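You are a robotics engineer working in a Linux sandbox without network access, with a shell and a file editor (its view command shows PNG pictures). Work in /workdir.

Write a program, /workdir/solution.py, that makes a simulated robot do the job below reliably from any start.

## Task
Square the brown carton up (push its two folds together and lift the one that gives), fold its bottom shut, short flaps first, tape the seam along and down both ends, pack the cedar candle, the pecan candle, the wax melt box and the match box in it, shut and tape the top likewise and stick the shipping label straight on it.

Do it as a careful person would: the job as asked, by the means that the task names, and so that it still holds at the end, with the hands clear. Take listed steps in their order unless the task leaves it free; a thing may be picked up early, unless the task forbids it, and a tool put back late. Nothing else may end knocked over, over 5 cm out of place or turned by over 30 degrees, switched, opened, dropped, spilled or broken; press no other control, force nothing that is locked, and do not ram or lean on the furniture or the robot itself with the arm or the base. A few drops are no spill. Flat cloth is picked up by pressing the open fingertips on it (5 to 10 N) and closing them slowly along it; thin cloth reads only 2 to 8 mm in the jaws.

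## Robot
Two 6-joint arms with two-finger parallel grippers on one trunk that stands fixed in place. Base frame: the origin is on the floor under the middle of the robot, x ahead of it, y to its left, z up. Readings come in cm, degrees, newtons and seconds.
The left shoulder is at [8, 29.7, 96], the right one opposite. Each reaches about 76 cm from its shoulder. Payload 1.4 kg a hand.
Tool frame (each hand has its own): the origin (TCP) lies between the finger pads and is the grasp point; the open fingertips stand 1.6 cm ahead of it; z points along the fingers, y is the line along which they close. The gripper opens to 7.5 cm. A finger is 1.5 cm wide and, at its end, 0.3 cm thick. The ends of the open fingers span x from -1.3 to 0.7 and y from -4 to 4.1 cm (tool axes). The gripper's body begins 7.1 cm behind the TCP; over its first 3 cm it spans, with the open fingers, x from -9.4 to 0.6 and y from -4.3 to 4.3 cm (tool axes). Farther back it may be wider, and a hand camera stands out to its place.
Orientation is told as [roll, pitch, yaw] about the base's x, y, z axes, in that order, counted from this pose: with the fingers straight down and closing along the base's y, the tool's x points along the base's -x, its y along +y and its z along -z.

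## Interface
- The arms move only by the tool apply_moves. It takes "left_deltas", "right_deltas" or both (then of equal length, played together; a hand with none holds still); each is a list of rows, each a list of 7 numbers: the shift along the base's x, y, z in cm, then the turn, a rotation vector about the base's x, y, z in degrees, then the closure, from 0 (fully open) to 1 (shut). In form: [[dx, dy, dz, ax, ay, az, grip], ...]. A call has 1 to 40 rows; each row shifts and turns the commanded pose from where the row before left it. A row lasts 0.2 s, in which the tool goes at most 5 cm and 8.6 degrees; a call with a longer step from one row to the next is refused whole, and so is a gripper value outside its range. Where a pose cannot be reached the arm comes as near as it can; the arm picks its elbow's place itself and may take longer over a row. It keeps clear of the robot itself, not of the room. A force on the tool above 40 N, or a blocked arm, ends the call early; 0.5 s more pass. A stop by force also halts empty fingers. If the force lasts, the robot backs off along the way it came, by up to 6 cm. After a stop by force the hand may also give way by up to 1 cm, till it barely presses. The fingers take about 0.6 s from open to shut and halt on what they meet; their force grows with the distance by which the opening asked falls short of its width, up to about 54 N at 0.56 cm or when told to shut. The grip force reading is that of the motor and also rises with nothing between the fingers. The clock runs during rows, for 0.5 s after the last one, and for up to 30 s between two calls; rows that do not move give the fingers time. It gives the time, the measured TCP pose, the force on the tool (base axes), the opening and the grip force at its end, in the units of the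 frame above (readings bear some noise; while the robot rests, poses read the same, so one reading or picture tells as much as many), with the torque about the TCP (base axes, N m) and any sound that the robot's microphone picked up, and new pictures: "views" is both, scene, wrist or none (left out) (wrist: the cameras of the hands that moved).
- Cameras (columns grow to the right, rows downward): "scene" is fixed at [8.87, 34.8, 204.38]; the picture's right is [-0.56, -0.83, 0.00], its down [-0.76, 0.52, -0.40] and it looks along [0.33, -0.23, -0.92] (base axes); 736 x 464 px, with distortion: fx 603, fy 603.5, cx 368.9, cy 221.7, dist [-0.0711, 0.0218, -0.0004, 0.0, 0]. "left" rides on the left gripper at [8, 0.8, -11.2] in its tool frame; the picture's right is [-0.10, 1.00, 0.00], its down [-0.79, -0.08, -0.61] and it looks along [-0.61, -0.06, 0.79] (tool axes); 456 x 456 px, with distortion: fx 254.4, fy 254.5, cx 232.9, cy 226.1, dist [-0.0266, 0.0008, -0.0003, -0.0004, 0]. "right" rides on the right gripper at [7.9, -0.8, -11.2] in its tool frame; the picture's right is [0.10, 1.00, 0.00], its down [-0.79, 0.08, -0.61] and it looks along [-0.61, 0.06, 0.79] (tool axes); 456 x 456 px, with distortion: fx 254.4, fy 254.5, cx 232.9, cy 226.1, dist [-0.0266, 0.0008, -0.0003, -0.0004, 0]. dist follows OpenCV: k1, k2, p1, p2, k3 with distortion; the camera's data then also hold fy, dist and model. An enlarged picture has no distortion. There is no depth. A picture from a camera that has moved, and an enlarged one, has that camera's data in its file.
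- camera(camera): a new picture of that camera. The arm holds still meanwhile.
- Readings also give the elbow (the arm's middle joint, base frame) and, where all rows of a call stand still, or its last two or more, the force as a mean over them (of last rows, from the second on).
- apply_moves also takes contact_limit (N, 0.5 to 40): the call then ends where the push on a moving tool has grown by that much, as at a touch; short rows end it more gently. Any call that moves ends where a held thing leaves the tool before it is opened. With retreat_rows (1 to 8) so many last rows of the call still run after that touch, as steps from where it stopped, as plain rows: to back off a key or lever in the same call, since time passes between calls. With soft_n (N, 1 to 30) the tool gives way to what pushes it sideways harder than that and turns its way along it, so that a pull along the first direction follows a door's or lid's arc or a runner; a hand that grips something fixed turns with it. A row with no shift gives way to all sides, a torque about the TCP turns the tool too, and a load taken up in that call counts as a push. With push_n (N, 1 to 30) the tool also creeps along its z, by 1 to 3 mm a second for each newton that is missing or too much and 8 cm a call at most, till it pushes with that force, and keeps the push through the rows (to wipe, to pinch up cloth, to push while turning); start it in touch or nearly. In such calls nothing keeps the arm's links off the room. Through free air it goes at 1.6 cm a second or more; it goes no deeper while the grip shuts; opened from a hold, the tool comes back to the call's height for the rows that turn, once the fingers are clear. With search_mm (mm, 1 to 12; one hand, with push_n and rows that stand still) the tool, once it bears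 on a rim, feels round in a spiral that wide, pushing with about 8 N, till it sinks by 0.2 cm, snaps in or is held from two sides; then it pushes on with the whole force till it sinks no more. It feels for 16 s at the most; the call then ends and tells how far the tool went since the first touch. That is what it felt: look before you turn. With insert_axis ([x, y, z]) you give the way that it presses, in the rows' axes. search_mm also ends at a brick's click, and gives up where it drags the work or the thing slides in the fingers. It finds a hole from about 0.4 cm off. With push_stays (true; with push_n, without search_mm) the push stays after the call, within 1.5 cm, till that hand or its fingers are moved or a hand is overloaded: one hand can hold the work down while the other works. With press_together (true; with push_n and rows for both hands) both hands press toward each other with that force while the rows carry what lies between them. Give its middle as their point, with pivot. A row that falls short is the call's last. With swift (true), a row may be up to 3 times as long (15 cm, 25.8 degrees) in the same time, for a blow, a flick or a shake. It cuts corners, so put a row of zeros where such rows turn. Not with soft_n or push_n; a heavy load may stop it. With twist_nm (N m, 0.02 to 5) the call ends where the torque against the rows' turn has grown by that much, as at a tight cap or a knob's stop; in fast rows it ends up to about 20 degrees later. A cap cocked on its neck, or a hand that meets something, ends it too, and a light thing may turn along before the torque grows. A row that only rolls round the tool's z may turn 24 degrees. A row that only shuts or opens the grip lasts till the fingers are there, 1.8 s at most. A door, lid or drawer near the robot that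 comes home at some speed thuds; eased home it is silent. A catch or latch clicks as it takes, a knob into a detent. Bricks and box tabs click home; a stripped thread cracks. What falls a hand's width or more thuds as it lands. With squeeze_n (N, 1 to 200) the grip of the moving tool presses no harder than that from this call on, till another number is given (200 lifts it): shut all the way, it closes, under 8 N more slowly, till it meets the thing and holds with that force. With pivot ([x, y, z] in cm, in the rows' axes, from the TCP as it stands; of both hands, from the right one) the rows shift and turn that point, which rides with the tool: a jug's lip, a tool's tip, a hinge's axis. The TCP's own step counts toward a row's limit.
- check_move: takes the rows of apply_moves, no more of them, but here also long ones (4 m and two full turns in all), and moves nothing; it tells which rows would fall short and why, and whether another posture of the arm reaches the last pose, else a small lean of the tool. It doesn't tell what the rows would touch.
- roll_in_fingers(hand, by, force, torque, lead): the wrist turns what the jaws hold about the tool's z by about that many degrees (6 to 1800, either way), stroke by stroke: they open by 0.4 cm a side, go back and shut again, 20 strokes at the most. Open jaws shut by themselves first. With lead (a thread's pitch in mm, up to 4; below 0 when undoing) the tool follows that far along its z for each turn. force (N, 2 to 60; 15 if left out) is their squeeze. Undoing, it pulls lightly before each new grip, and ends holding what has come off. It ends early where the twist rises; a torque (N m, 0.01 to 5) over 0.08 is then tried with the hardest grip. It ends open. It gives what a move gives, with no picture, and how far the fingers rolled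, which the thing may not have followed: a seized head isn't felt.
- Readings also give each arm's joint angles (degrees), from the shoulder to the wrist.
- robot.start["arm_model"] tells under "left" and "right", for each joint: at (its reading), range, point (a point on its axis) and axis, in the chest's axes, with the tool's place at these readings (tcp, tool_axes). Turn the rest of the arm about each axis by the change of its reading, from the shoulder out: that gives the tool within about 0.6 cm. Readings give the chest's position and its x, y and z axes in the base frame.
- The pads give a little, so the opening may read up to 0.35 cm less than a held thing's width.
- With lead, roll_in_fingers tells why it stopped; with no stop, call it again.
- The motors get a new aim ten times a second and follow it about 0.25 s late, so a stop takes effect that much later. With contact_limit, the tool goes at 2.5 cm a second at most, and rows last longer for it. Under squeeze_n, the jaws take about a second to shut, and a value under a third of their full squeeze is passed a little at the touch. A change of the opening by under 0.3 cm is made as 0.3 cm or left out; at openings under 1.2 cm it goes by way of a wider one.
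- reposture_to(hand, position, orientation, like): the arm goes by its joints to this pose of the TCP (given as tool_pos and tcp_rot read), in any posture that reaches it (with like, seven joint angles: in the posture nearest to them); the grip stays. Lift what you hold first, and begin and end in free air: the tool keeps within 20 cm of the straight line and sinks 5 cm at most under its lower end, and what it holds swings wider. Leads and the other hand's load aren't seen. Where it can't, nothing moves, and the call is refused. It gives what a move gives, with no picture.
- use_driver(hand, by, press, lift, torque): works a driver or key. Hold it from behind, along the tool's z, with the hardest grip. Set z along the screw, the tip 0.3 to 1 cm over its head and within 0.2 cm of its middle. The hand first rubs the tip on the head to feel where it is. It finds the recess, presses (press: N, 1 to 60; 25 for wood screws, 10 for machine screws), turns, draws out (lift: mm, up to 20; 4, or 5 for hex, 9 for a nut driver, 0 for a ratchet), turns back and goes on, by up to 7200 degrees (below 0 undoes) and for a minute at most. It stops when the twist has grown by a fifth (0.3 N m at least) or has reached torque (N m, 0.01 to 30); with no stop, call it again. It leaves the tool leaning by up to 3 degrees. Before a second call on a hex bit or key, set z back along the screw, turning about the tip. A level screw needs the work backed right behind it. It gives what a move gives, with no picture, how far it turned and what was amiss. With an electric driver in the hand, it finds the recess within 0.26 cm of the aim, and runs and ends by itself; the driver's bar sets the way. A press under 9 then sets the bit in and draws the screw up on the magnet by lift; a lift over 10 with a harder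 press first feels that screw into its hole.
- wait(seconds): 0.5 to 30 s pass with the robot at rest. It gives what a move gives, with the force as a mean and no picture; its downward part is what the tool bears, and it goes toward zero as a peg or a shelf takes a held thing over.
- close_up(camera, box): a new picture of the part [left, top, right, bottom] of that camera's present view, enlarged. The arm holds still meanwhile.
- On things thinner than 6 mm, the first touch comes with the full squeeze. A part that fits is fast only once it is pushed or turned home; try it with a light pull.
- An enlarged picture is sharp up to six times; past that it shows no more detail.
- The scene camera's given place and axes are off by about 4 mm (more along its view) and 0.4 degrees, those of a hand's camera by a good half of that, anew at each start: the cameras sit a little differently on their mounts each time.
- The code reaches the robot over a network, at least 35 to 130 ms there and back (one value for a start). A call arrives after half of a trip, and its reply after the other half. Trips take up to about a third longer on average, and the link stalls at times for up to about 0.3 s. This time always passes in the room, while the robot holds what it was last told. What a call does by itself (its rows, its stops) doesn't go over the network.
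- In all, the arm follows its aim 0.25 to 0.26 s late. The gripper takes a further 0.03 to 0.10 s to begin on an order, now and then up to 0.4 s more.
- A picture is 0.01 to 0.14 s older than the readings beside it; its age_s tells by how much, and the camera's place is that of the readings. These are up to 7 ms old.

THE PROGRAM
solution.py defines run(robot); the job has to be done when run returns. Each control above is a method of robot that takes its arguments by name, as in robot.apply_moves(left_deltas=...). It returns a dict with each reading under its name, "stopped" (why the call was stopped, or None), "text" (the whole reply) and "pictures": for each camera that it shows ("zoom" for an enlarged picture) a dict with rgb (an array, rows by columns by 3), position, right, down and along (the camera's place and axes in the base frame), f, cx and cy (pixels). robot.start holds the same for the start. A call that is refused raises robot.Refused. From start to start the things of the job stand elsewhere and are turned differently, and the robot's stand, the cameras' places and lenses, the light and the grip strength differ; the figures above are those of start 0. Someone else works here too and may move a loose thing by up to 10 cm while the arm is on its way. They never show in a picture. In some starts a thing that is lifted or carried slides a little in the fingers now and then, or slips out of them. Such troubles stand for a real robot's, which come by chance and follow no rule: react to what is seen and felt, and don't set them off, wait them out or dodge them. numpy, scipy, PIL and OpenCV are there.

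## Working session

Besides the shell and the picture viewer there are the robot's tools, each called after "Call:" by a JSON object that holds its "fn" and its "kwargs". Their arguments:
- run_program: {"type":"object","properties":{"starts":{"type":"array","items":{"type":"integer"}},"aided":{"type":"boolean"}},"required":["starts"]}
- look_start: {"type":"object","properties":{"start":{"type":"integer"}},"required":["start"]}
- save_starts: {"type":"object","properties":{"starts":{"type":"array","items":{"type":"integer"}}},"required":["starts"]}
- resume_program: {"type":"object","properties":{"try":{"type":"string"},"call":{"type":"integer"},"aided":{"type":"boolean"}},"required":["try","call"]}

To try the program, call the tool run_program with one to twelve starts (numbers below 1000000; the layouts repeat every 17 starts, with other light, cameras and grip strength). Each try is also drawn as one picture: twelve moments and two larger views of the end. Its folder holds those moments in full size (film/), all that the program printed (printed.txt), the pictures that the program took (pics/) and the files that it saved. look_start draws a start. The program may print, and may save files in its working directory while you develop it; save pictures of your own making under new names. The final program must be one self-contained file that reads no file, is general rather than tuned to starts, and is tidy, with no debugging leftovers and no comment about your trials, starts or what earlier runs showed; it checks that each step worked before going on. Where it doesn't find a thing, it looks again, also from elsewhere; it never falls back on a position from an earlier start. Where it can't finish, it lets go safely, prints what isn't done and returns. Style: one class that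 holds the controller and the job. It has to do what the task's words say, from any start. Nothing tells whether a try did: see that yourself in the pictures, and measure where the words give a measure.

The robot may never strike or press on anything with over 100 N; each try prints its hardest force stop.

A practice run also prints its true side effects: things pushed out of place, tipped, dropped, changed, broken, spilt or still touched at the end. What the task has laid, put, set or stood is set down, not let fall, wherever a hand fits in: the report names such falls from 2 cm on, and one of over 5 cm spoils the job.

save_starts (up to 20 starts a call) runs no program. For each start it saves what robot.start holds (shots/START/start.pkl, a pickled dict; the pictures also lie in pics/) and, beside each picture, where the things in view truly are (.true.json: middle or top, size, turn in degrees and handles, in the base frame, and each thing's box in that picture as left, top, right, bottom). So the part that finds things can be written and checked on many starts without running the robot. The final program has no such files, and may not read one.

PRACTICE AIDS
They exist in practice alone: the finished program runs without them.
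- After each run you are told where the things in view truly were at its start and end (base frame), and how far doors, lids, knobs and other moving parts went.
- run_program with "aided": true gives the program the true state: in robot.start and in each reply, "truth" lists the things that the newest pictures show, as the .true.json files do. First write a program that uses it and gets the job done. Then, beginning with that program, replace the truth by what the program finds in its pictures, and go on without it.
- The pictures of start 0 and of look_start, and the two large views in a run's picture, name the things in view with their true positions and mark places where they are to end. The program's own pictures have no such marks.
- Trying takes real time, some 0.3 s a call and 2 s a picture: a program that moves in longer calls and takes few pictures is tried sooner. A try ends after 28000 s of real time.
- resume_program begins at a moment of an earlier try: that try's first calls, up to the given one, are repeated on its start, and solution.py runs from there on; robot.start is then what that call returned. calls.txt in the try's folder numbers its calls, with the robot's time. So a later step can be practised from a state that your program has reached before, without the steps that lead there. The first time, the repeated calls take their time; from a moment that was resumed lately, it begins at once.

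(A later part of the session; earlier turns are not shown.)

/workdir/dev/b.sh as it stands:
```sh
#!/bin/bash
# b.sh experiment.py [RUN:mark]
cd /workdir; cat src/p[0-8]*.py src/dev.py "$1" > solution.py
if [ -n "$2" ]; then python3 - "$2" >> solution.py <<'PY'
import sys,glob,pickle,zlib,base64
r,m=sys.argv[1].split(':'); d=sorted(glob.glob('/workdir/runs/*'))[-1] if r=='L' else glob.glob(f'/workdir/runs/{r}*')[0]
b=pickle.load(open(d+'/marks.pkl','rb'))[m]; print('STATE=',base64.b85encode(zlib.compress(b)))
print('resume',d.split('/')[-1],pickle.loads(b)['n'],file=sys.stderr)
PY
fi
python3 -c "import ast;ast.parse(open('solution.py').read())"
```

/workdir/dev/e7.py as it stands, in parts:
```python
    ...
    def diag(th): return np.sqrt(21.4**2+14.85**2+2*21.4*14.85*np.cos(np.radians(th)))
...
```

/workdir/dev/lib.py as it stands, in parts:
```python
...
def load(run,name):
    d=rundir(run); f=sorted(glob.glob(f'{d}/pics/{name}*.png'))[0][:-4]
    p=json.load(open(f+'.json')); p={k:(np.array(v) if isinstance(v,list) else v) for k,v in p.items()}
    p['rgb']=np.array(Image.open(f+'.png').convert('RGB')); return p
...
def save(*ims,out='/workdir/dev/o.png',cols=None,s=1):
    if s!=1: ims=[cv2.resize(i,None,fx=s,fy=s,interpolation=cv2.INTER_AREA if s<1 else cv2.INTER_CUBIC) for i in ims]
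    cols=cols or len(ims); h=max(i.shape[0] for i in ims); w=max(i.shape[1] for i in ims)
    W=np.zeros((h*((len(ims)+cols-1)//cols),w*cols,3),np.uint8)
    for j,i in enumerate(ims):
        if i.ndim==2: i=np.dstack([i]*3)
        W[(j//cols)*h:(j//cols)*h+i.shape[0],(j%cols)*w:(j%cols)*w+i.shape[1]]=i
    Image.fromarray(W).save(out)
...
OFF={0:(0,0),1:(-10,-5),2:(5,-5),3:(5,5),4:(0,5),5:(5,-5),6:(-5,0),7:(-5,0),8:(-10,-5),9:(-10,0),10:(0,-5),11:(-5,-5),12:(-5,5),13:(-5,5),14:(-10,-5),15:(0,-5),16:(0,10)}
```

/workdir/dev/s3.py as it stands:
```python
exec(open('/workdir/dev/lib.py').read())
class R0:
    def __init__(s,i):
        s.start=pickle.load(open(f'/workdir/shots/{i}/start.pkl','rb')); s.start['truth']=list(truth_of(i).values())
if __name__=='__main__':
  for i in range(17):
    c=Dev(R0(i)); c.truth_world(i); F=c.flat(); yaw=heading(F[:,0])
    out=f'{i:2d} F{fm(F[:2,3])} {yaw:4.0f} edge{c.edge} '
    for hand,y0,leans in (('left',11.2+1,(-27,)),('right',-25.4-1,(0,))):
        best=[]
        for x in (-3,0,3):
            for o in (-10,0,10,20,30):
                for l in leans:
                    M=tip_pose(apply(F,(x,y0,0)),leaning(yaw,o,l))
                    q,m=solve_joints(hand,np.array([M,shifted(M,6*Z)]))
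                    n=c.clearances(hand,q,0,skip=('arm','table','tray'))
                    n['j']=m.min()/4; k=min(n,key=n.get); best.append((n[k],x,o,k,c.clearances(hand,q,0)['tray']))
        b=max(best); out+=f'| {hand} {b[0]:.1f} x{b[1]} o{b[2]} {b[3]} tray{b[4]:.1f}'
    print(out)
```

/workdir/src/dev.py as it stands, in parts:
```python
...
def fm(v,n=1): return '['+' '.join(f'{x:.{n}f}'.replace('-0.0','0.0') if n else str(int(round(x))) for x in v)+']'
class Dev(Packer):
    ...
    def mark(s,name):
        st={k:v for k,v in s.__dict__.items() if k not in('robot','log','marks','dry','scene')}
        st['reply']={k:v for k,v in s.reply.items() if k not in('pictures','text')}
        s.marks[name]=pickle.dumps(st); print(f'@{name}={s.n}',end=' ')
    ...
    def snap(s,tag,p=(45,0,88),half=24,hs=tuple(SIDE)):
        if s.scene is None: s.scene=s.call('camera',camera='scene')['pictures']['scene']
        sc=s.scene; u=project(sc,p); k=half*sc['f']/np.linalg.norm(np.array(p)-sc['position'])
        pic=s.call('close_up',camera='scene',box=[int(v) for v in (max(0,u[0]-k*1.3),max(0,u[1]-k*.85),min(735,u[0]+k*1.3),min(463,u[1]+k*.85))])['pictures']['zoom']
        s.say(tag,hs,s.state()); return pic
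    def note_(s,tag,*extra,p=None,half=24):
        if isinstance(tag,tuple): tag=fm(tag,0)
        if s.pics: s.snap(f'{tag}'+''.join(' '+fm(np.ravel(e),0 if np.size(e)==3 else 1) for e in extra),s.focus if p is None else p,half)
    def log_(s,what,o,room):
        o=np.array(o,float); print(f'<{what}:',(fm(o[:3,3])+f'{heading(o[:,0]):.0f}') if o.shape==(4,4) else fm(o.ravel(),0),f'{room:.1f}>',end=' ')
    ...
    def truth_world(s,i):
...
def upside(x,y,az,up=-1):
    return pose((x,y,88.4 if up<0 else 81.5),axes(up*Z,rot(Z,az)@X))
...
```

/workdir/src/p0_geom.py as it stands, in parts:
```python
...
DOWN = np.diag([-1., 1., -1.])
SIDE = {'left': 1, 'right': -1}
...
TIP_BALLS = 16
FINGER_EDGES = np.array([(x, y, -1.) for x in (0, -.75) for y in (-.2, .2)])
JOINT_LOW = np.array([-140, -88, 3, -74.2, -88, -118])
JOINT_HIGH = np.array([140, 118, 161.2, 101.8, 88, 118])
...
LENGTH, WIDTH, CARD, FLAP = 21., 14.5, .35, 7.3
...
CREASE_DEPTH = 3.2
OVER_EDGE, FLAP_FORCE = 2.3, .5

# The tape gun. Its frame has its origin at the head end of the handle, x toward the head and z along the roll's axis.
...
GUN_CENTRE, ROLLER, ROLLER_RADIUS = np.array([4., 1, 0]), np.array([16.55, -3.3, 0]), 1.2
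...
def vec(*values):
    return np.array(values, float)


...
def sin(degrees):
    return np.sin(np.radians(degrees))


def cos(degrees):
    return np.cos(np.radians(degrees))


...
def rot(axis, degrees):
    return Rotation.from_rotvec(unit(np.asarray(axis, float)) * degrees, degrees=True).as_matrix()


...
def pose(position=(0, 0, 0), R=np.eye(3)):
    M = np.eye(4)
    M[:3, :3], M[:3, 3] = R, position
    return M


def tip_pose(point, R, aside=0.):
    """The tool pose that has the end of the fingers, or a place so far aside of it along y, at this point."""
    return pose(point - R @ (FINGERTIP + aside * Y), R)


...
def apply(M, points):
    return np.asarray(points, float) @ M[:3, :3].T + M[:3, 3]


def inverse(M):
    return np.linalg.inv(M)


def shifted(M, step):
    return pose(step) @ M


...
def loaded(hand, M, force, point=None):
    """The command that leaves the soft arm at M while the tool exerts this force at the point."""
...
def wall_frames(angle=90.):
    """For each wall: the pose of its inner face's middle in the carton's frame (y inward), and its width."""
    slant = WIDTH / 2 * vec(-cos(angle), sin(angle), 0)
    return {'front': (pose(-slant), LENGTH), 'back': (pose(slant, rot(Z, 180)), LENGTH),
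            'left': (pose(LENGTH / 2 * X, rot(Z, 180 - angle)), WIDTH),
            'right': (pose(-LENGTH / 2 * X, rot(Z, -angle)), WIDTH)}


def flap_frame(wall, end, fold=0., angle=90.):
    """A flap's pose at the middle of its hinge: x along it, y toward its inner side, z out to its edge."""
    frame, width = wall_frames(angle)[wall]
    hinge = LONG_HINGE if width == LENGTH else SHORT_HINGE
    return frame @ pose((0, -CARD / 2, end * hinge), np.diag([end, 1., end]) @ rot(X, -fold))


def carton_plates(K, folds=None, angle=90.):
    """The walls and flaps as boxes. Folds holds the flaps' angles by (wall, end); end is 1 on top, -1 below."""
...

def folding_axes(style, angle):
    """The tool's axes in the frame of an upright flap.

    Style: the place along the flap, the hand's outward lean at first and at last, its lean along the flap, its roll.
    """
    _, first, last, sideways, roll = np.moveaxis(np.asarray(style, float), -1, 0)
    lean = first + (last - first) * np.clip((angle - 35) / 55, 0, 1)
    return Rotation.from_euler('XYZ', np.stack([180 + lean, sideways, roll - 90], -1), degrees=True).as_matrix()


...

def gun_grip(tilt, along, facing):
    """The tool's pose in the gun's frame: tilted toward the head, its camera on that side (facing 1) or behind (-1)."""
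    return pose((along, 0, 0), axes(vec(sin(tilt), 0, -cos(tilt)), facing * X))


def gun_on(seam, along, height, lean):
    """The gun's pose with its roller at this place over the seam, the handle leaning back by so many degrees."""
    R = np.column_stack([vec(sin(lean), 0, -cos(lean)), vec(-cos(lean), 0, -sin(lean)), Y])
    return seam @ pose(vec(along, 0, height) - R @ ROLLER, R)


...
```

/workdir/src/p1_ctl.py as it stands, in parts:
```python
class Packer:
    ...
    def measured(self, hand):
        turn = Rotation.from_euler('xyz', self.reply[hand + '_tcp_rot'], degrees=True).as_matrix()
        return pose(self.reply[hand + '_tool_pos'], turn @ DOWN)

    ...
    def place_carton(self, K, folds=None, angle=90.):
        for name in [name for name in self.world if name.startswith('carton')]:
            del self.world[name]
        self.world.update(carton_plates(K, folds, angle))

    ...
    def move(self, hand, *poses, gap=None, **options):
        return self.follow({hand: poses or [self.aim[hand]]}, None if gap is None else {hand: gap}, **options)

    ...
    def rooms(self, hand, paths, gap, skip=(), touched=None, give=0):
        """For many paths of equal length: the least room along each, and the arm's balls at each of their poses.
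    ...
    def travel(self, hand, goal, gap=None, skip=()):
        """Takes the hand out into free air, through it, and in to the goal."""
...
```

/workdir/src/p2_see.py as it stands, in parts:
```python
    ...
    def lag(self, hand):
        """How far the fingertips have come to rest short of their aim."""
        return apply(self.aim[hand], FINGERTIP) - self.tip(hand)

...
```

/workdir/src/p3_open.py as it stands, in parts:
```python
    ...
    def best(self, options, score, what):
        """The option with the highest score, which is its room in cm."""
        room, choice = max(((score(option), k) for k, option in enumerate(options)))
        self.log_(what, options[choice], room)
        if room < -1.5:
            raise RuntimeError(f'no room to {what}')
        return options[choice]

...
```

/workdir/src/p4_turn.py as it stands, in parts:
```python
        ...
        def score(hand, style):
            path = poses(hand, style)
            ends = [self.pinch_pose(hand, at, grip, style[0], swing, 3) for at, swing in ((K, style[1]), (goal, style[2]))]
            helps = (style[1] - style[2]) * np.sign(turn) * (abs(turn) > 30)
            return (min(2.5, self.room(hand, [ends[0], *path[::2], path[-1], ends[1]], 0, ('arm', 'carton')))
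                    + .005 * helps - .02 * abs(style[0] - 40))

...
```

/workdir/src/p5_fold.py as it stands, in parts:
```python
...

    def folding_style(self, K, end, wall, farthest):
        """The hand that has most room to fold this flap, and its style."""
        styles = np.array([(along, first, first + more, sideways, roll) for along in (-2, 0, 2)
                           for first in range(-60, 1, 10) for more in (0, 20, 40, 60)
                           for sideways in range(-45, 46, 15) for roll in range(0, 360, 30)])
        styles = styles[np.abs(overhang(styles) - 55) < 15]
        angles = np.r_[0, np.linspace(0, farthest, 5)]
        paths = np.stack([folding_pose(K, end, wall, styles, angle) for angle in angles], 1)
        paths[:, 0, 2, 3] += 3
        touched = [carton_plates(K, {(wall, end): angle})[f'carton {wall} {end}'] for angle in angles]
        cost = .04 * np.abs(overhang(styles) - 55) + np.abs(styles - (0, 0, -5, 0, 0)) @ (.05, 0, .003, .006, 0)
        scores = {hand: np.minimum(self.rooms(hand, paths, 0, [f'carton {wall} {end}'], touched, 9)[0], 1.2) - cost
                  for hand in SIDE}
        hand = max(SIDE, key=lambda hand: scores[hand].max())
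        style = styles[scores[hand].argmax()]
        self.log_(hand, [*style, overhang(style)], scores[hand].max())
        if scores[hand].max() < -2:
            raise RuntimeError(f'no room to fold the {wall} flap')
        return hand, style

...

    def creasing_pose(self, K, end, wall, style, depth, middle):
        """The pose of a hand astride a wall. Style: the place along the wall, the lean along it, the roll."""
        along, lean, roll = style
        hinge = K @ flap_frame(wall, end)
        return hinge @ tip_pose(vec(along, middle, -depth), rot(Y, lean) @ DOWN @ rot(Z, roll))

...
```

```bash
cd /workdir; python3 - <<'E'
s=open('src/p0_geom.py').read()
a=s.index("def folding_axes"); b=s.index("def gun_grip")
s=s[:a]+'''def palm_pose(K, end, wall, style, angle):
    """The pose of a hand whose fingers lie with their flat side on a flap's edge.

    Style: the place along the flap, the fingers' heading off the inward one, their dip at first and at last, the roll.
    """
    along, across, first, last, roll = np.moveaxis(np.asarray(style, float), -1, 0)
    dip = first + (last - first) * np.clip((angle - 40) / 45, 0, 1)
    R = Rotation.from_euler('ZXZ', np.stack([across, -90 - dip, 90 + roll], -1), degrees=True).as_matrix()
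    edge = apply(flap_frame(wall, end, angle), np.stack(np.broadcast_arrays(along, -CARD / 2, FLAP), -1))
    M = np.zeros(R.shape[:-2] + (4, 4))
    M[..., :3, :3], M[..., :3, 3], M[..., 3, 3] = R, apply(inverse(flap_frame(wall, end)), edge) - R @ PALM, 1
    return K @ flap_frame(wall, end) @ M


'''+s[b:]
s=s.replace("FINGER_EDGES = np.array([(x, y, -1.) for x in (0, -.75) for y in (-.2, .2)])\n","PALM = np.array([.65, 0, -2.2])\n").replace("OVER_EDGE, FLAP_FORCE = 2.3, .5\n","")
open('src/p0_geom.py','w').write(s)
s=open('src/p5_fold.py').read()
a=s.index("    def folding_style"); b=s.index("    def creasing_pose")
s=s[:a]+'''    def folding_styles(self, K, end, wall, angles):
        """For each hand: how much room it has to take this flap through these angles, and in which style."""
        half = wall_frames()[wall][1] / 2 - 2
        styles = np.array(list(itertools.product(np.linspace(-half, half, 7), (*range(-60, 61, 10), *range(120, 241, 10)),
                                                 (0, 5, 10), (5, 12, 20), (-20, 0, 20))))
        paths = np.stack([palm_pose(K, end, wall, styles, angle) for angle in (angles[0], *angles)], 1)
        paths[:, 0, 2, 3] += 3
        touched = [carton_plates(K, {(wall, end): angle})[f'carton {wall} {end}'] for angle in (angles[0], *angles)]
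        cost = np.abs(styles - (0, 0, 3, 8, 0)) @ (.02, 0, .03, .02, .01) + .6 * sin(styles[:, 1]) ** 2
        scores = {hand: np.minimum(self.rooms(hand, paths, 0, [f'carton {wall} {end}'], touched, 6)[0], 1.2) - cost
                  for hand in SIDE}
        return {hand: (score.max(), styles[score.argmax()]) for hand, score in scores.items()}

    def fold(self, K, end, wall, start=0, hands=tuple(SIDE)):
        """Lays the fingers flat on a flap's edge and strokes it over, pressing so that the carton stays in place."""
        angles = np.linspace(start, 84, 5)
        found = self.folding_styles(K, end, wall, angles)
        hand = max(hands, key=lambda hand: found[hand][0])
        room, style = found[hand]
        self.log_(hand, style, room)
        if room < -2:
            raise RuntimeError(f'no room to fold the {wall} flap')
        palm = lambda angle: palm_pose(K, end, wall, style, angle)
        inward = (K @ flap_frame(wall, end))[:3, 1]
        self.travel(hand, shifted(palm(start), 3 * Z), gap=0)
        self.move(hand, shifted(palm(start), 1.3 * Z), step=1)
        offset = self.lag(hand) * (.7, .7, 0)
        for angle in angles:
            push = wall_frames()[wall][1] / LENGTH * np.interp(angle, [0, 20, 60], [11, 13, 10])
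            slant = np.interp(angle, [0, 20, 45, 85], [5, 15, 15, 0])
            at = shifted(palm(angle), offset)
            self.move(hand, loaded(hand, at, push * (inward * sin(slant) - Z * cos(slant)), apply(at, PALM)), step=.6, turn=3)
            self.note_(int(angle))
        self.move(hand, palm(70), palm(55), shifted(palm(40), 2 * Z), step=1.2)
        self.note_('off')

'''+s[b:]
open('src/p5_fold.py','w').write(s)
E
cat > dev/s4.py <<'E'
exec(open('/workdir/dev/s3.py').read().split("if __name__")[0])
import time
for i in (5,1):
  c=Dev(R0(i)); c.truth_world(i)
  for k in [k for k in c.world if k.startswith('item')] : pass
  for x in ((44,50) if i==5 else (38,43)):
   for az in (90,65,45):
    out=f'{i} x{x} az{az} '
    for end in (-1,1):
        K=upside(x,OFF[i][1]*.7-1,az,end); folds={}
        if end==1: folds={(w,-1):90 for w in wall_frames()}
        for w in ('left','right','back','front'):
            c.place_carton(K,folds); f=c.folding_styles(K,end,w,np.linspace(0,84,5)); h=max(f,key=lambda h:f[h][0])
            out+=f'| {w[0]}:{h[0]} {f[h][0]:.1f} {fm(f[h][1][:2],0)}'; folds[w,end]=90 if w in('left','right') else 45
        out+=' ||'
    print(out)
E
cat dev/lib.py | head -20; time python3 dev/s4.py
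```

```text
import sys,json,glob,pickle
from PIL import Image
for f in sorted(glob.glob('/workdir/src/p[0-8]*.py')): pass
exec(''.join(open(f).read() for f in sorted(glob.glob('/workdir/src/p[0-8]*.py')))+open('/workdir/src/dev.py').read())
def rundir(run): return sorted(glob.glob('/workdir/runs/*'))[-1] if run=='L' else (run if '/' in run else glob.glob(f'/workdir/runs/{run}*')[0])
def load(run,name):
    d=rundir(run); f=sorted(glob.glob(f'{d}/pics/{name}*.png'))[0][:-4]
    p=json.load(open(f+'.json')); p={k:(np.array(v) if isinstance(v,list) else v) for k,v in p.items()}
    p['rgb']=np.array(Image.open(f+'.png').convert('RGB')); return p
def ortho(pic,x0,x1,y0,y1,z,k=40,grid=1,M=np.eye(4)):
    xs=x1-(np.arange(int((x1-x0)*k))+.5)/k; ys=y1-(np.arange(int((y1-y0)*k))+.5)/k
    P=apply(M,np.stack(np.broadcast_arrays(xs[:,None],ys[None,:],z),-1))
    uv=project(pic,P).astype(np.float32)
    im=cv2.remap(pic['rgb'],uv[...,0],uv[...,1],cv2.INTER_CUBIC)
    if grid:
        for x in range(int(np.ceil(x0)),int(x1)+1):
            if x%grid: continue
            cv2.putText(im,str(x),(0,int((x1-x)*k)+4),0,.35,(255,255,0))
            for y in range(int(np.ceil(y0)),int(y1)+1):
                if y%grid==0: cv2.circle(im,(int((y1-y)*k),int((x1-x)*k)),1,(0,255,255),-1)
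5 x44 az90 | l:l 1.1 [0 0]| r:r 1.0 [0 -10]| b:l 0.2 [6 120]| f:r 0.3 [6 60] ||| l:l 1.1 [0 0]| r:r 1.0 [0 -10]| b:l 1.1 [0 0]| f:l -1.3 [8 150] ||
5 x44 az65 | l:l 0.7 [0 20]| r:r 1.1 [0 0]| b:l 0.2 [6 120]| f:l 0.3 [-6 -60] ||| l:l 0.7 [0 20]| r:r 1.1 [0 0]| b:l 1.1 [0 0]| f:r -0.4 [-6 -60] ||
5 x44 az45 | l:l 0.7 [-4 150]| r:r 1.1 [0 0]| b:r 0.3 [-6 -60]| f:r 0.3 [6 60] ||| l:l 0.7 [-4 150]| r:r 1.1 [0 0]| b:l 1.1 [0 0]| f:r 0.3 [-6 -60] ||
5 x50 az90 | l:l 1.1 [0 0]| r:r 0.9 [0 -10]| b:l 0.2 [6 120]| f:l 0.3 [-6 -60] ||| l:l 1.1 [0 0]| r:r 0.9 [0 -10]| b:l 1.1 [0 0]| f:l -1.3 [8 150] ||
5 x50 az65 | l:l 0.7 [0 20]| r:r 1.1 [0 0]| b:r 0.2 [-6 240]| f:r 0.3 [6 60] ||| l:l 0.7 [0 20]| r:r 1.1 [0 0]| b:l 1.1 [0 0]| f:l -1.3 [8 150] ||
5 x50 az45 | l:l 0.7 [-4 150]| r:r 1.1 [0 0]| b:r 0.3 [-6 -60]| f:l 0.3 [6 60] ||| l:l 0.7 [-4 150]| r:r 1.1 [0 0]| b:l 1.1 [0 0]| f:r 0.3 [-6 -60] ||
1 x38 az90 | l:l 1.1 [0 0]| r:r 1.0 [0 -10]| b:r 0.2 [-6 240]| f:l 0.3 [-6 -60] ||| l:l 1.1 [0 0]| r:r 1.0 [0 -10]| b:l 1.1 [0 0]| f:l -1.3 [8 150] ||
1 x38 az65 | l:l 0.8 [-2 20]| r:r 1.1 [0 0]| b:r 0.2 [-6 240]| f:l 0.3 [-6 -60] ||| l:l 0.8 [-2 20]| r:r 1.1 [0 0]| b:l 1.1 [0 0]| f:r -0.3 [-6 -60] ||
1 x38 az45 | l:l 0.7 [-4 150]| r:r 1.1 [0 0]| b:r 0.3 [-6 -60]| f:r 0.3 [6 60] ||| l:l 0.7 [-4 150]| r:r 0.9 [0 10]| b:l 1.1 [0 0]| f:r 0.1 [-8 -50] ||
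1 x43 az90 | l:l 1.1 [0 0]| r:r 1.0 [0 -10]| b:l 0.2 [6 120]| f:l 0.3 [-6 -60] ||| l:l 1.1 [0 0]| r:r 1.0 [0 -10]| b:l 1.1 [0 0]| f:r -1.3 [8 150] ||
1 x43 az65 | l:l 0.7 [0 20]| r:r 1.1 [0 0]| b:l 0.2 [6 120]| f:l 0.3 [-6 -60] ||| l:l 0.7 [0 20]| r:r 1.1 [0 0]| b:l 1.1 [0 0]| f:r -0.4 [-6 -60] ||
1 x43 az45 | l:l 0.7 [-4 150]| r:r 1.1 [0 0]| b:r 0.3 [-6 -60]| f:r 0.3 [6 60] ||| l:l 0.7 [-4 150]| r:r 1.1 [0 0]| b:l 1.1 [0 0]| f:r 0.3 [-6 -60] ||
real	5m9.532s
user	4m32.437s
sys	0m32.799s
```

View /workdir/dev/gun.png

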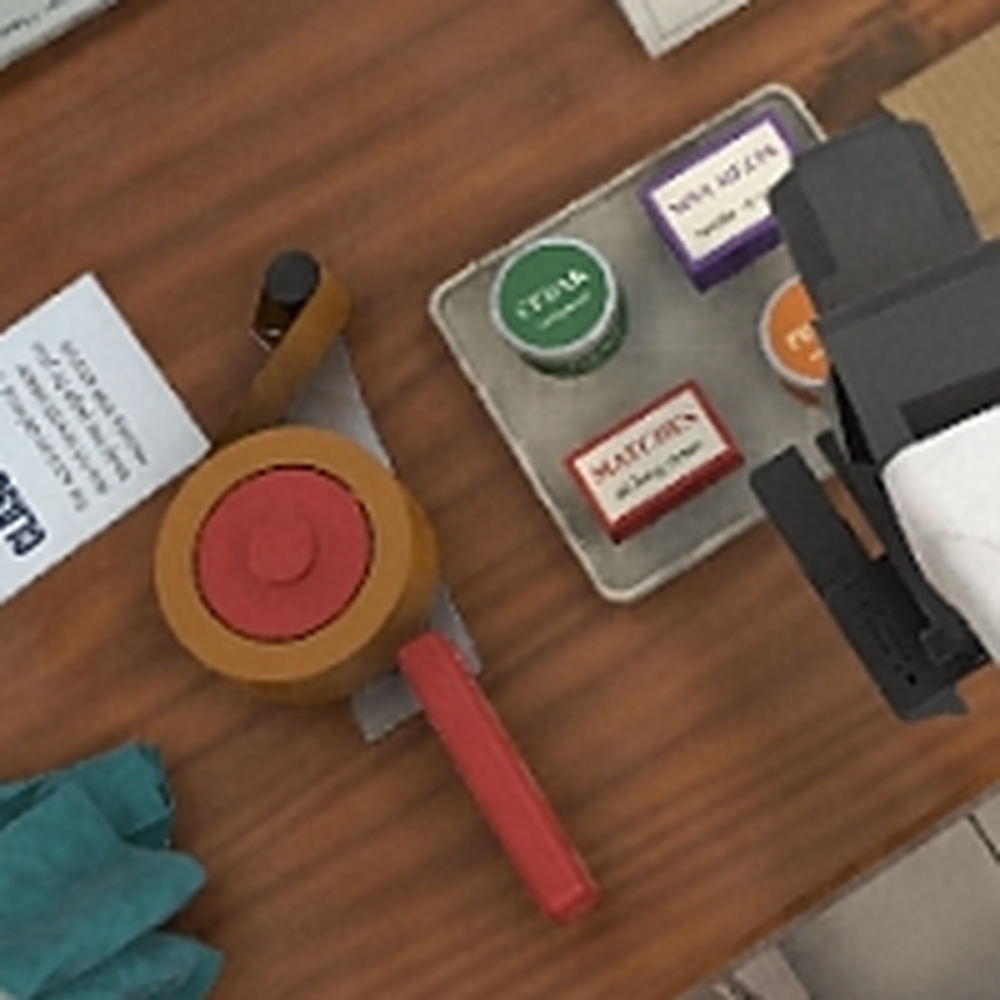

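```bash
cd /workdir; cat dev/e10.py; cat dev/s2.py; cat src/p2_see.py; ls runs | tail -15; ls runs/047_start5 | head -20
```

```text
def experiment(c):
    C=pose((49,2,77.2),rot(Z,70)); G=G2(); del c.world['carton']
    def at(s,h,g,F=(0,0)):
        M=gunat(C@pose(R=rot(X,4)),s,h,g); return loaded('left',M@G,C[:3,0]*F[0]-Z*F[1],apply(M,ROLLER))
    def rep(tag):
        r=apply(inverse(C)@c.measured('left')@inverse(G),ROLLER); pic=c.snap('',(49,2,80),15,[])
        g=c.now.get('red tape gun') or c.T.get('red tape gun')
        print(c.n,tag,'roller',fm(r),'F',fm(C[:3,:3].T@c.force('left')),g['tilt'],[ (n,{k:v for k,v in t.items() if k not in('name','box')}) for n,t in c.now.items() if 'tape' in n and 'gun' not in n])
    c.travel('right',pose((25,-42,98),rpy(0,-10,0)))
    c.move('left',at(-10,1.2,0),at(-10,1.2,0,(0,14)),step=.7,hold=5); rep('press')
    c.move('left',at(-3,1.2,0,(0,14)),step=.5,hold=2); rep('go')
    c.move('left',at(-3,1.2,38,(0,8)),step=.7,turn=3,hold=5); rep('tilt')
    c.move('left',at(4,1.2,38,(0,8)),step=.5,hold=2); rep('go')
    c.move('left',at(4,1.2,50,(0,8)),step=.7,turn=3,hold=5); rep('tilt')
    c.move('left',at(4,1.2,10,(0,8)),at(10,1.2,0,(0,8)),step=.7,turn=3,hold=2); rep('go')
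    c.move('left',at(10,8,0),step=.7,hold=2); rep('up')
exec(open('/workdir/dev/lib.py').read())
ROLLER=vec(16.55,-3.3,0)
def gun(C,s,h,g):
    # C: x travel, z up, origin top centre
    R=np.column_stack([vec(sin(g),0,-cos(g)),vec(-cos(g),0,-sin(g)),vec(0,1,0)])
    return C@pose(vec(s,0,h)-R@ROLLER,R)
print(np.linalg.det(gun(np.eye(4),0,0,0)[:3,:3]))
for g0 in (15,45):
  print('first wall',g0)
  way=[(-14,-5,g0),(-12,-5,g0),(-12,0,g0),(-10.8,1.2,min(g0,20)),(-6,1.2,0),(0,1.2,-25),(10.8,1.2,-45),(12,0,-50),(12,-5,-50),(14,-6,-20)]
  for phi in (0,20,35):
    G=pose((-1.5,0,0),axes(vec(sin(phi),0,-cos(phi)),X))
    for top in (93.5,86.2):
        print(' phi',phi,'top',top)
        for x in (35,40,45,50):
            o=f'  x{x}: '
            for az in (-15,0,15,30,45,60,75,90,105):
                best=[]
                for y in (-15,-10,-5,0,5,10):
                    C=pose((x,y,top),rot(Z,az)); P=densified([gun(C,*w)@G for w in way])
                    q,m=solve_joints('left',P); b=arm_balls('left',q,hand_balls('left',2))
                    pl=box_gap(b,(pose((4.5,0,87.8)),vec(12.5,42.5,2.5))).min()
                    best.append((min(m.min(),pl*4),y))
                m,y=max(best); o+=f'{az}:{m:.0f}@{y} ' if m>0 else ''
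            print(o)

    # ---- looking

    def picture(self, camera):
        return self.call('camera', camera=camera)['pictures'][camera]

    def lag(self, hand):
        """How far the fingertips have come to rest short of their aim."""
        return apply(self.aim[hand], FINGERTIP) - self.tip(hand)

    def fold_offset(self, hand, flat, along):
        """How much farther to the left this hand's camera sees its fold than the frame of the flat carton has it."""
        picture, side = self.picture(hand), SIDE[hand]
        edge = LENGTH / 2 + .25 if hand == 'left' else -LENGTH / 2 - WIDTH
        xs, ys = along + np.arange(-2, 7, .1), np.arange(-4.5, 4.5, .05)
        likeness = card_likeness(picture, grid(flat, xs, edge - side * np.arange(2, 6, .2), 1))
        profile = seen_at(picture, likeness, grid(flat, xs, edge + side * ys, .8)).mean(0)
        steps = np.convolve(profile, np.r_[-np.ones(20), np.ones(20)] / 40, 'same')[25:-25]
        self.log_('edge', [100 * steps.max()], side * ys[25 + steps.argmax()])
        if steps.max() < .25:
            raise RuntimeError(f'the {hand} camera does not see its fold')
        return side * ys[25 + steps.argmax()]
033_start5
034_start5
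035_start5
036_start5
037_start5
038_start5
039_start5
040_start5
041_start5
042_start5
043_start5
044_start5
045_start5
046_start5
047_start5
calls.txt
film
film.png
marks.pkl
pics
printed.txt
replies.pkl
solution.py
```

```bash
cd /workdir; cat > dev/e20.py <<'E'
def experiment(c):
    c.focus=(50,-2,94); c.now=dict(c.T)
    c.note_('look'); K=c.K()
    folds={('left',-1):90,('right',-1):90,('back',-1):52,('front',-1):25}
    c.place_carton(K,folds); c.fold(K,-1,'front',25,['right']); K=c.K(); c.mark('long')
    folds['front',-1]=45; c.place_carton(K,folds)
    S=K@pose((0,0,-5.28),np.diag([1.,-1,-1]))
    def hp(h,lean,roll): return S@tip_pose(vec(-6.5,0,h),rot(Y,-lean)@DOWN@rot(Z,roll))
    lean,roll=c.best([(l,r) for l in (20,30) for r in (0,180)],lambda o:c.room('right',[hp(9,*o),hp(0,*o)],7,('arm','carton'))+o[0]*.01,'hold')
    c.travel('right',hp(7.5,lean,roll),gap=7.5)
    lag=c.lag('right')*(.7,.7,0); at=lambda h,F: loaded('right',shifted(hp(h,lean,roll),lag),-F*Z)
    c.move('right',at(3,5),step=.7); c.note_('h3')
    c.move('right',at(1.5,14),gap=5,step=.5); c.note_('h1')
    c.move('right',at(0,18),gap=3,step=.5); c.note_('h0'); K=c.K(); c.mark('held')
    S=K@pose((0,0,-5.28),np.diag([1.,-1,-1]))
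    c.place_carton(K,{k:90 for k in folds})
    G=c.grip
    def at(s,h,g,F=(0,0)):
        M=gun_on(S@pose(R=rot(X,4)),s,h,g); return loaded('left',M@G,S[:3,0]*F[0]-Z*F[1],apply(M,ROLLER))
    def rep(tag):
        r=apply(inverse(S)@c.measured('left')@inverse(G),ROLLER); c.snap(tag+' roller'+fm(r),(50,3,96),16)
        print([(n,{k:v for k,v in t.items() if k not in('name','box')}) for n,t in c.now.items() if 'tape' in n and 'gun' not in n])
    c.travel('left',at(2,7,-30)); rep('over'); c.mark('over')
    c.move('left',at(2,2.5,-30),at(2,2.5,-30,(0,10)),step=.7,hold=5); rep('press')
    c.move('left',at(8,2.5,-30,(2,10)),step=.5,hold=2); rep('go')
    c.mark('go')
E
dev/b.sh dev/e20.py 047:gun; python3 dev/dry.py 5 -v | cut -c1-1500 | tail -4
```

```text
[]
#191 go roller[14.9 9.2 -7.3] |l [50.8 14.4 102.4] F[1 1 -5] |r [45.5 -13.2 85.0] F[0 0 -1] g3.0 rb=92 w=88 K[50.3 -2.6 88.5] x84 gun[39.6 48.4 85.3]y-47t1
[]
@go=191 164:r:carton front -1=-1.1 r:carton right -1=-0.8 r:carton front=-1.0 r:carton right=-0.5 | 166:r:carton front=-1.0 r:carton front -1=-1.1 r:carton right=-0.6 r:carton right -1=-0.7 | 168:r:carton front=-0.9 r:carton front -1=-1.1 r:carton right=-1.0 r:carton right -1=-1.1 | 170:r:carton front=-1.1 r:carton front -1=-1.4 r:carton right=-1.2 r:carton right -1=-1.1 | 172:r:carton front=-1.6 r:carton front -1=-2.0 r:carton right=-1.6 r:carton right -1=-1.3 | 174:r:carton front=-0.9 r:carton front -1=-1.8 r:carton right=-1.4 r:carton right -1=-1.2 r:carton back -1=0.4 | 179:r:carton front -1=-0.5 r:carton back -1=-0.4 r:carton right -1=0.4 | 181:r:carton front -1=-0.6 r:carton back -1=-0.4 r:carton right -1=-0.7 r:carton right=-0.8 | 183:r:carton right=-0.5 r:carton front -1=-0.3 | 188:l:carton front -1=-2.1 l:carton back -1=-0.9 l:carton left -1=-1.7 l:carton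 front=-1.5 l:carton left=-0.1 | 190:l:carton front=-1.3 l:carton front -1=-2.1 l:carton left=-1.8 l:carton left -1=-1.7 (33 calls)resume 047_start5 158
```

Call:
{"fn": "resume_program", "kwargs": {"try": "047_start5", "call": 158, "aided": true}}

```text
start 5: the program ran to its end; ended at 337 s after 33 calls; force stops 0; side effects: order carton back bottom is still touched; order carton front bottom is still touched; order gun is still touched; picture: runs/048_start5/film.png
truly, at the start (base frame, cm): brown carton middle [46.2, 3.0, 76.2], turned -92.0 degrees; cedar candle middle [62.0, 29.4, 78.3], turned -91.0 degrees; brown carton inside top [41.7, 3.2, 83.6], turned -92.0 degrees; pecan candle middle [54.0, 20.6, 78.3], turned -91.0 degrees; wax melt box middle [62.0, 20.4, 77.8], turned -91.0 degrees; match box middle [54.0, 29.7, 77.5], turned -91.0 degrees; shipping label middle [49.3, -35.9, 83.5], turned -118.0 degrees; brown carton back bottom flap middle [36.8, -11.1, 77.1], turned to 0.0 degrees (shut 90.0, open 0.0); brown carton back wall middle [45.6, -11.5, 77.1], turned to 178.0 degrees (shut 90.0, open 0.0); brown carton front bottom flap middle [37.5, 3.4, 76.2], turned to 0.0 degrees (shut 90.0, open 0.0); brown carton left bottom flap middle [38.0, 6.6, 76.8], turned to 0.0 degrees (shut 90.0, open 0.0); brown carton left wall middle [46.3, 6.3, 76.8], turned to 2.0 degrees (shut 90.0, open 0.0); brown carton back top flap middle [54.3, -11.8, 77.1], turned to 0.0 degrees (shut 90.0, open 0.0); brown carton front top flap middle [55.0, 2.6, 76.2], turned to 0.0 degrees (shut 90.0, open 0.0); brown carton left top flap middle [54.7, 5.9, 76.8], turned to 0.0 degrees (shut 90.0, open 0.0); teal t-shirt middle [49.1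, 63.9, 79.1], its own corners (two of the hem, then the upper outer ends) [[45.9, 62.8, 76.9], [48.5, 62.2, 76.1], [54.9, 55.3, 76.1], [46.4, 73.9, 76.2]], the middle of its top edge [53.4, 65.6, 76.2], 21% lying open
truly, at the end (base frame, cm): brown carton middle [43.9, -1.2, 88.4], turned -95.0 degrees; cedar candle middle [64.9, 27.9, 78.3], turned -99.0 degrees; brown carton inside top [51.3, -1.8, 92.9], turned -95.0 degrees; pecan candle middle [55.9, 20.1, 78.3], turned -99.0 degrees; wax melt box middle [63.8, 18.9, 77.8], turned -99.0 degrees; match box middle [57.4, 29.0, 77.5], turned -100.0 degrees; shipping label middle [49.3, -35.9, 83.5], turned -118.0 degrees; brown carton right bottom flap middle [50.9, -9.1, 92.9], turned to 92.1 degrees (shut 90.0, open 0.0); red tape gun middle [54.0, 12.9, 101.8], turned -91.0 degrees; brown carton right wall middle [50.4, -12.8, 88.4], turned to 87.3 degrees (shut 90.0, open 0.0); brown carton front bottom flap middle [47.6, -1.5, 93.4], turned to 90.4 degrees (shut 90.0, open 0.0); brown carton back bottom flap middle [55.0, -2.8, 93.5], turned to 89.3 degrees (shut 90.0, open 0.0); brown carton back wall middle [58.6, -3.1, 88.4], turned to 92.7 degrees (shut 90.0, open 0.0); brown carton left bottom flap middle [51.7, 4.8, 93.0], turned to 91.3 degrees (shut 90.0, open 0.0); brown carton left wall middle [52.1, 8.5, 88.4], turned to 87.3 degrees (shut 90.0, open 0.0); brown carton front top flap middle [43.8, -1.2, 79.6], turned to -1.3 degrees (shut 90.0, open 0.0)
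truly, parts that move: brown carton back bottom flap turns from 90 (shut) to 0 (open) degrees: 0 at the start, -0.9 to 90.4 on the way, 89.3 at the end; brown carton back wall turns from 90 (shut) to 0 (open) degrees: 178 at the start, 87.5 to 178 on the way, 92.7 at the end; brown carton front bottom flap turns from 90 (shut) to 0 (open) degrees: 0 at the start, 0 to 90.4 on the way, 90.4 at the end; brown carton left bottom flap turns from 90 (shut) to 0 (open) degrees: 0 at the start, 0 to 91.4 on the way, 91.3 at the end; brown carton left wall turns from 90 (shut) to 0 (open) degrees: 2 at the start, 2 to 92.5 on the way, 87.3 at the end; brown carton back top flap turns from 90 (shut) to 0 (open) degrees: 0 at the start, -0.2 to 4.4 on the way, 1.5 at the end; brown carton front top flap turns from 90 (shut) to 0 (open) degrees: 0 at the start, -5 to 4.5 on the way, -1.3 at the end; brown carton left top flap turns from 90 (shut) to 0 (open) degrees: 0 at the start, 0 to 0 on the way, -0 at the end
#160 look |l [36.3 49.8 84.0] F[1 1 -5] g2.2 |r [25.1 -40.4 99.4] F[0 0 -1] rb=92 w=88 K[50.3 -2.6 88.5] x84 gun[39.3 48.5 82.0]y-48t14
<right: [6 50 5 12 -20] -0.2> #165 25 |l [36.7 49.3 84.5] F[0 0 -4] g2.2 |r [47.4 -6.0 97.1] F[1 1 7] bb=52 fb=50 lb=91 rb=92 w=88 K[48.6 -2.4 88.8] x84/0.00 z[0.06 0.01 -1.00] gun[39.2 48.5 82.0]y-48t14
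#167 39 |l [36.7 49.3 84.5] F[1 0 -4] g2.2 |r [49.1 -6.2 96.3] F[1 0 8] bb=52 fb=55 lb=91 rb=92 w=88 K[49.3 -2.5 88.4] x84 gun[39.2 48.5 82.0]y-48t14
#169 54 |l [36.7 49.3 84.5] F[0 0 -4] g2.2 |r [50.1 -6.3 94.7] F[0 0 4] bb=52 fb=70 lb=91 rb=92 w=88 K[49.3 -2.5 88.4] x84 gun[39.2 48.5 82.0]y-48t14
#171 69 |l [36.7 49.3 84.5] F[0 0 -5] g2.2 |r [50.4 -6.3 92.1] F[-1 -1 5] bb=52 fb=90 lb=91 rb=92 w=88 K[49.3 -2.5 88.4] x84 gun[39.2 48.5 82.0]y-48t14
#173 84 |l [36.7 49.3 84.5] F[0 0 -5] g2.2 |r [51.2 -6.1 92.1] F[-4 -2 9] bb=52 fb=90 lb=91 rb=92 w=87 K[50.1 -2.4 88.4] x84 gun[39.2 48.5 82.0]y-48t14
#175 off |l [36.7 49.3 84.5] F[0 0 -5] g2.2 |r [49.7 -5.3 101.8] F[2 0 0] bb=52 fb=50 lb=91 rb=92 w=87 K[50.9 -2.1 88.4] x85 gun[39.2 48.5 82.0]y-48t14
@long=175 <hold: [30 180] 1.5> #180 h3 |l [36.7 49.3 84.5] F[0 0 -4] g2.2 |r [50.6 -9.3 96.0] F[-1 -1 3] g7.5 bb=55 fb=60 lb=91 rb=92 w=87 K[50.8 -2.1 88.4] x85 gun[39.2 48.5 82.0]y-48t14
#182 h1 |l [36.7 49.2 84.5] F[1 0 -5] g2.2 |r [50.5 -9.5 93.4] F[2 -1 12] g5.0 bb=87 fb=90 lb=91 rb=92 w=87 K[51.0 -2.2 88.4] x85 gun[39.2 48.5 82.0]y-48t14
#184 h0 |l [36.7 49.2 84.5] F[0 -1 -4] g2.2 |r [50.0 -9.5 93.2] F[1 0 21] g3.1 bb=89 fb=90 ft=-2 lb=91 rb=92 w=87 K[51.3 -2.2 88.4] x85 gun[39.1 48.5 82.0]y-48t14
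@held=184 #187 over roller[1.6 -0.4 6.1] |l [55.4 5.2 116.2] F[2 0 -6] g2.2 |r [50.0 -9.5 93.3] F[0 -2 21] g3.1 bb=89 fb=90 ft=-2 lb=91 rb=92 w=87 K[51.4 -2.2 88.4] x85 gun[57.5 2.7 114.7]y-67t99
[]
@over=187 #189 press roller[2.9 1.4 0.7] |l [54.2 5.6 111.1] F[-1 0 3] g2.2 |r [50.1 -9.5 93.3] F[1 0 20] g3.1 bb=89 fb=90 ft=-2 lb=91 rb=92 w=87 K[51.4 -2.2 88.4] x85 gun[56.3 3.1 109.9]y-69t98
[]
#191 go roller[14.6 7.6 -5.8] |l [52.3 14.9 104.0] F[-1 0 -2] g2.2 |r [50.0 -9.5 93.3] F[0 -1 20] g3.1 bb=89 fb=90 lb=91 rb=92 w=87 K[51.3 -2.2 88.4] x85 gun[54.0 12.9 101.8]y-91t89
[]
@go=191
```

```bash
cd /workdir; ls runs/048_start5/pics | tail -5; python3 - <<'E'
from PIL import Image; import glob
f=sorted(glob.glob('runs/048_start5/pics/*zoom*.png'))[-3:]
im=[Image.open(x) for x in f]; print(im[0].size)
w,h=im[0].size; k=0.62; W=Image.new('RGB',(int(w*k)*2,int(h*k)))
for i,x in enumerate(im[1:]): W.paste(x.resize((int(w*k),int(h*k))),(i*int(w*k),0))
W.save('dev/o.png')
E
```

```text
229_zoom.png
231_zoom.json
231_zoom.png
233_zoom.json
233_zoom.png
(736, 461)
```

View /workdir/dev/o.png

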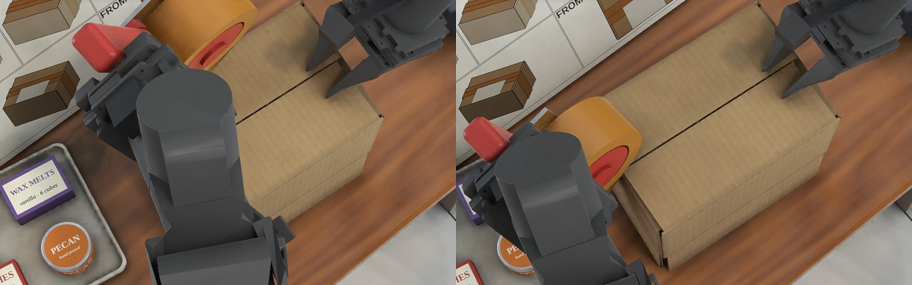

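```bash
cd /workdir; python3 - <<'E'
import json,glob
t=json.load(open(glob.glob('shots/5/pics/*scene.true.json')[0]))
t=t if isinstance(t,list) else t.get('things',t)
for x in t:
    if 'gun' in x['name'] or 'label' in x['name'] or 'inside' in x['name']: print(x)
print([x['name'] for x in t])
E
ls runs | head -32; grep -l "gun" runs/*/printed.txt | head -20; sed -n 1,12p runs/048_start5/calls.txt | cut -c1-200
```

```text
{'name': 'brown carton inside', 'top': [41.7, 3.2, 83.6], 'size': [19.8, 13.3], 'yaw': -92.0}
{'name': 'shipping label', 'centre': [49.3, -35.9, 83.5], 'size': [7.6, 11.4, 0.0], 'yaw': -118.0, 'tilt': 0, 'foot_top_z': [83.4, 83.6], 'box': [499, 82, 553, 143]}
['brown carton', 'cedar candle', 'brown carton inside', 'pecan candle', 'wax melt box', 'match box', 'shipping label', 'brown carton back bottom flap', 'brown carton back wall', 'brown carton front bottom flap', 'brown carton left bottom flap', 'brown carton left wall', 'brown carton back top flap', 'brown carton front top flap', 'brown carton left top flap', 'teal t-shirt']
002_start0
003_start0
004_start3
005_start0
006_start0
007_start0
008_start0
009_start7
010_start9
011_start5
012_start5
013_start5
014_start5
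015_start5
016_start5
017_start5
018_start5
019_start5
020_start5
021_start5
022_start5
023_start8
024_start5
025_start5
026_start10
026_start5
026_start8
027_start10
027_start5
028_start5
029_start5
030_start5
runs/002_start0/printed.txt
runs/021_start5/printed.txt
runs/022_start5/printed.txt
runs/023_start8/printed.txt
runs/024_start5/printed.txt
runs/037_start5/printed.txt
runs/039_start5/printed.txt
runs/040_start5/printed.txt
runs/047_start5/printed.txt
runs/048_start5/printed.txt
1 3.4 s apply_moves
2 5.3 s apply_moves
3 6.7 s apply_moves
4 6.8 s camera
5 6.8 s camera
6 8.8 s apply_moves
7 10.8 s apply_moves
8 12.6 s apply_moves
9 12.6 s camera
10 12.7 s close_up
11 18.1 s apply_moves
12 21.4 s apply_moves
```

View /workdir/dev/board.png

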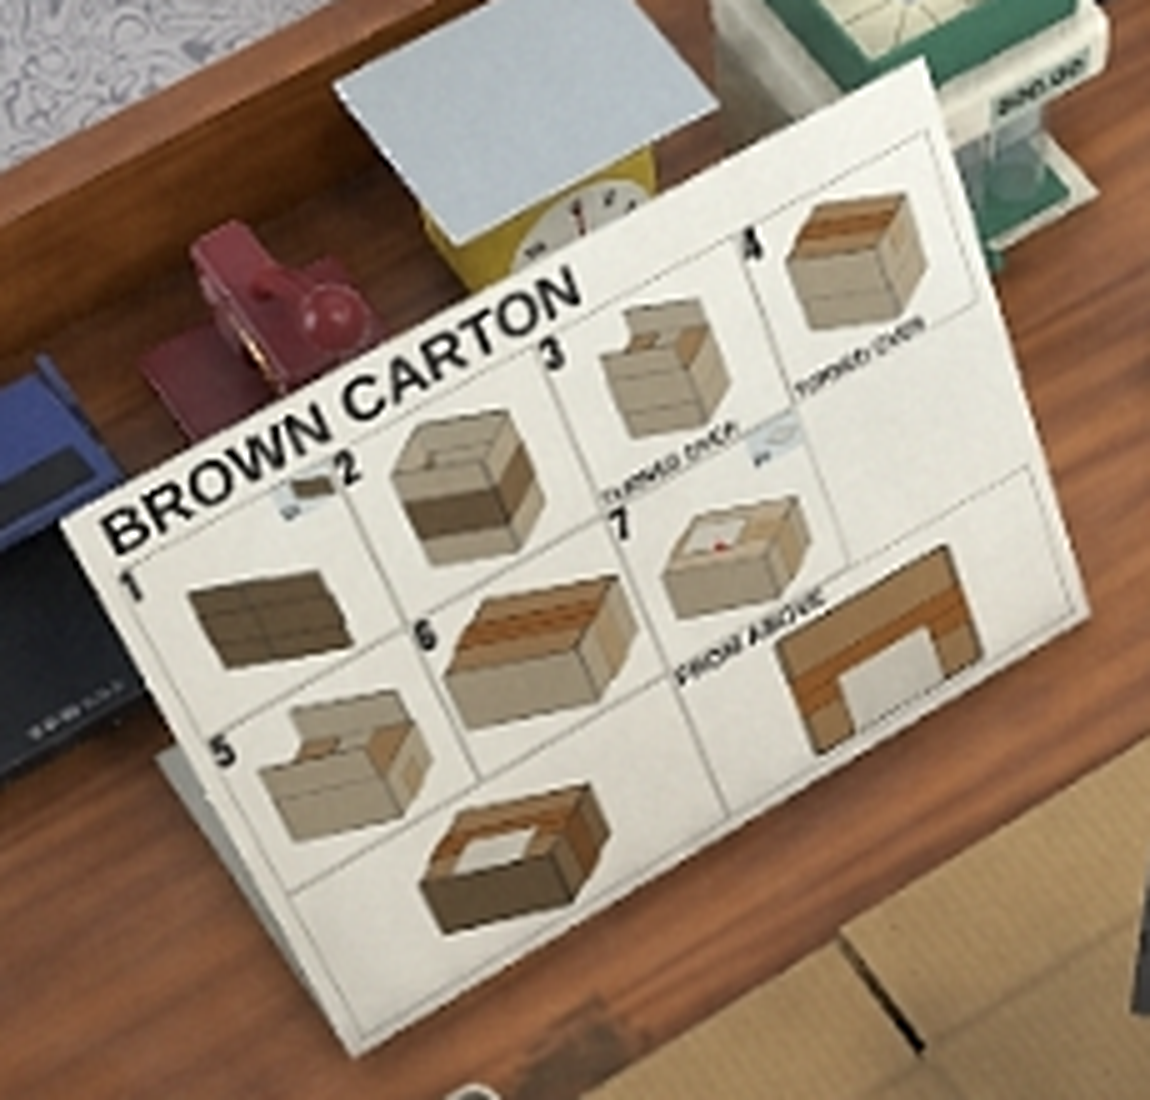

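```bash
cd /workdir; for r in 002 021 022 023 024; do echo $r $(ls runs/$r*/pics | grep png | tr '\n' ' ' | cut -c1-600); done; cat runs/024*/printed.txt | cut -c1-260 | tail -12
```

```text
002 000_left.png 000_right.png 000_scene.png 001_left.png 001_right.png 001_scene.png 002_zoom.png 003_zoom.png 004_zoom.png 005_zoom.png 006_zoom.png
021 000_left.png 000_right.png 000_scene.png 003_left.png 006_scene.png 007_zoom.png 008_left.png 010_zoom.png 012_zoom.png 013_left.png 017_zoom.png 021_left.png 022_zoom.png 025_left.png 027_zoom.png 028_left.png 030_zoom.png 033_zoom.png 034_left.png 038_zoom.png 039_left.png
022 040_left.png 044_scene.png 045_zoom.png 046_right.png 048_zoom.png 049_right.png 052_zoom.png 053_right.png 055_zoom.png 056_right.png 059_zoom.png 060_right.png 062_zoom.png 063_right.png 066_zoom.png 067_right.png 069_zoom.png 070_right.png 073_zoom.png 074_right.png
023 000_left.png 000_right.png 000_scene.png 002_left.png 003_zoom.png 006_left.png 007_zoom.png 010_left.png 011_zoom.png 013_left.png 014_zoom.png
024 048_right.png 052_scene.png 053_zoom.png 055_zoom.png 058_zoom.png 060_zoom.png 063_zoom.png 066_zoom.png 069_zoom.png
#44  w=2 K[45.9 -4.3 76.7] x88/-0.01 z[1.00 0.04 0.00] gun[47.5 -7.4 92.5]y64t90
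44 go roller [-4.9 -0.3 1.7] F [-2.7 -1.6 11.4] 90 []
#46  w=2 K[45.9 -4.3 76.7] x88/-0.01 z[1.00 0.04 0.00] gun[45.8 -12.3 86.2]y70t89
46 tilt roller [-3.4 -0.4 1.3] F [1.8 2.5 3.4] 89 []
#48  w=2 K[45.9 -4.3 76.7] x88/-0.01 z[1.00 0.04 0.00] gun[47.7 -6.9 86.1]y68t89
48 go roller [2.6 -0.7 0.9] F [-1.7 -1.8 2.6] 89 []
#50  w=2 K[45.9 -4.3 76.7] x88/-0.01 z[1.00 0.04 0.00] gun[47.6 -8.4 85.9]y67t92
50 tilt roller [2.1 -1.3 2.3] F [2.7 3.4 7.5] 92 []
#52  w=2 K[45.9 -4.3 76.7] x88/-0.01 z[1.00 0.04 0.00] gun[52.5 6.0 91.8]y91t89
52 go roller [9.9 -0.3 1.3] F [-1.2 -1.3 4.1] 89 []
#54  w=2 K[45.9 -4.3 76.7] x88/-0.00 z[1.00 0.04 0.01] gun[52.7 5.9 97.8]y108t88
54 up roller [9.8 -0.6 7.6] F [0.1 -0.7 -6.6] 88 []
```

```bash
cd /workdir; python3 - <<'E'
from PIL import Image; import glob
f=sorted(glob.glob('runs/023*/pics/*zoom*.png'))
im=[Image.open(x) for x in f]; print([x.size for x in im])
W=Image.new('RGB',(1000,1000))
for i,x in enumerate(im[:4]): W.paste(x.resize((500,500),Image.LANCZOS),(i%2*500,i//2*500))
W.save('dev/o.png')
E
```

```text
[(456, 456), (456, 456), (456, 456), (456, 456)]
```

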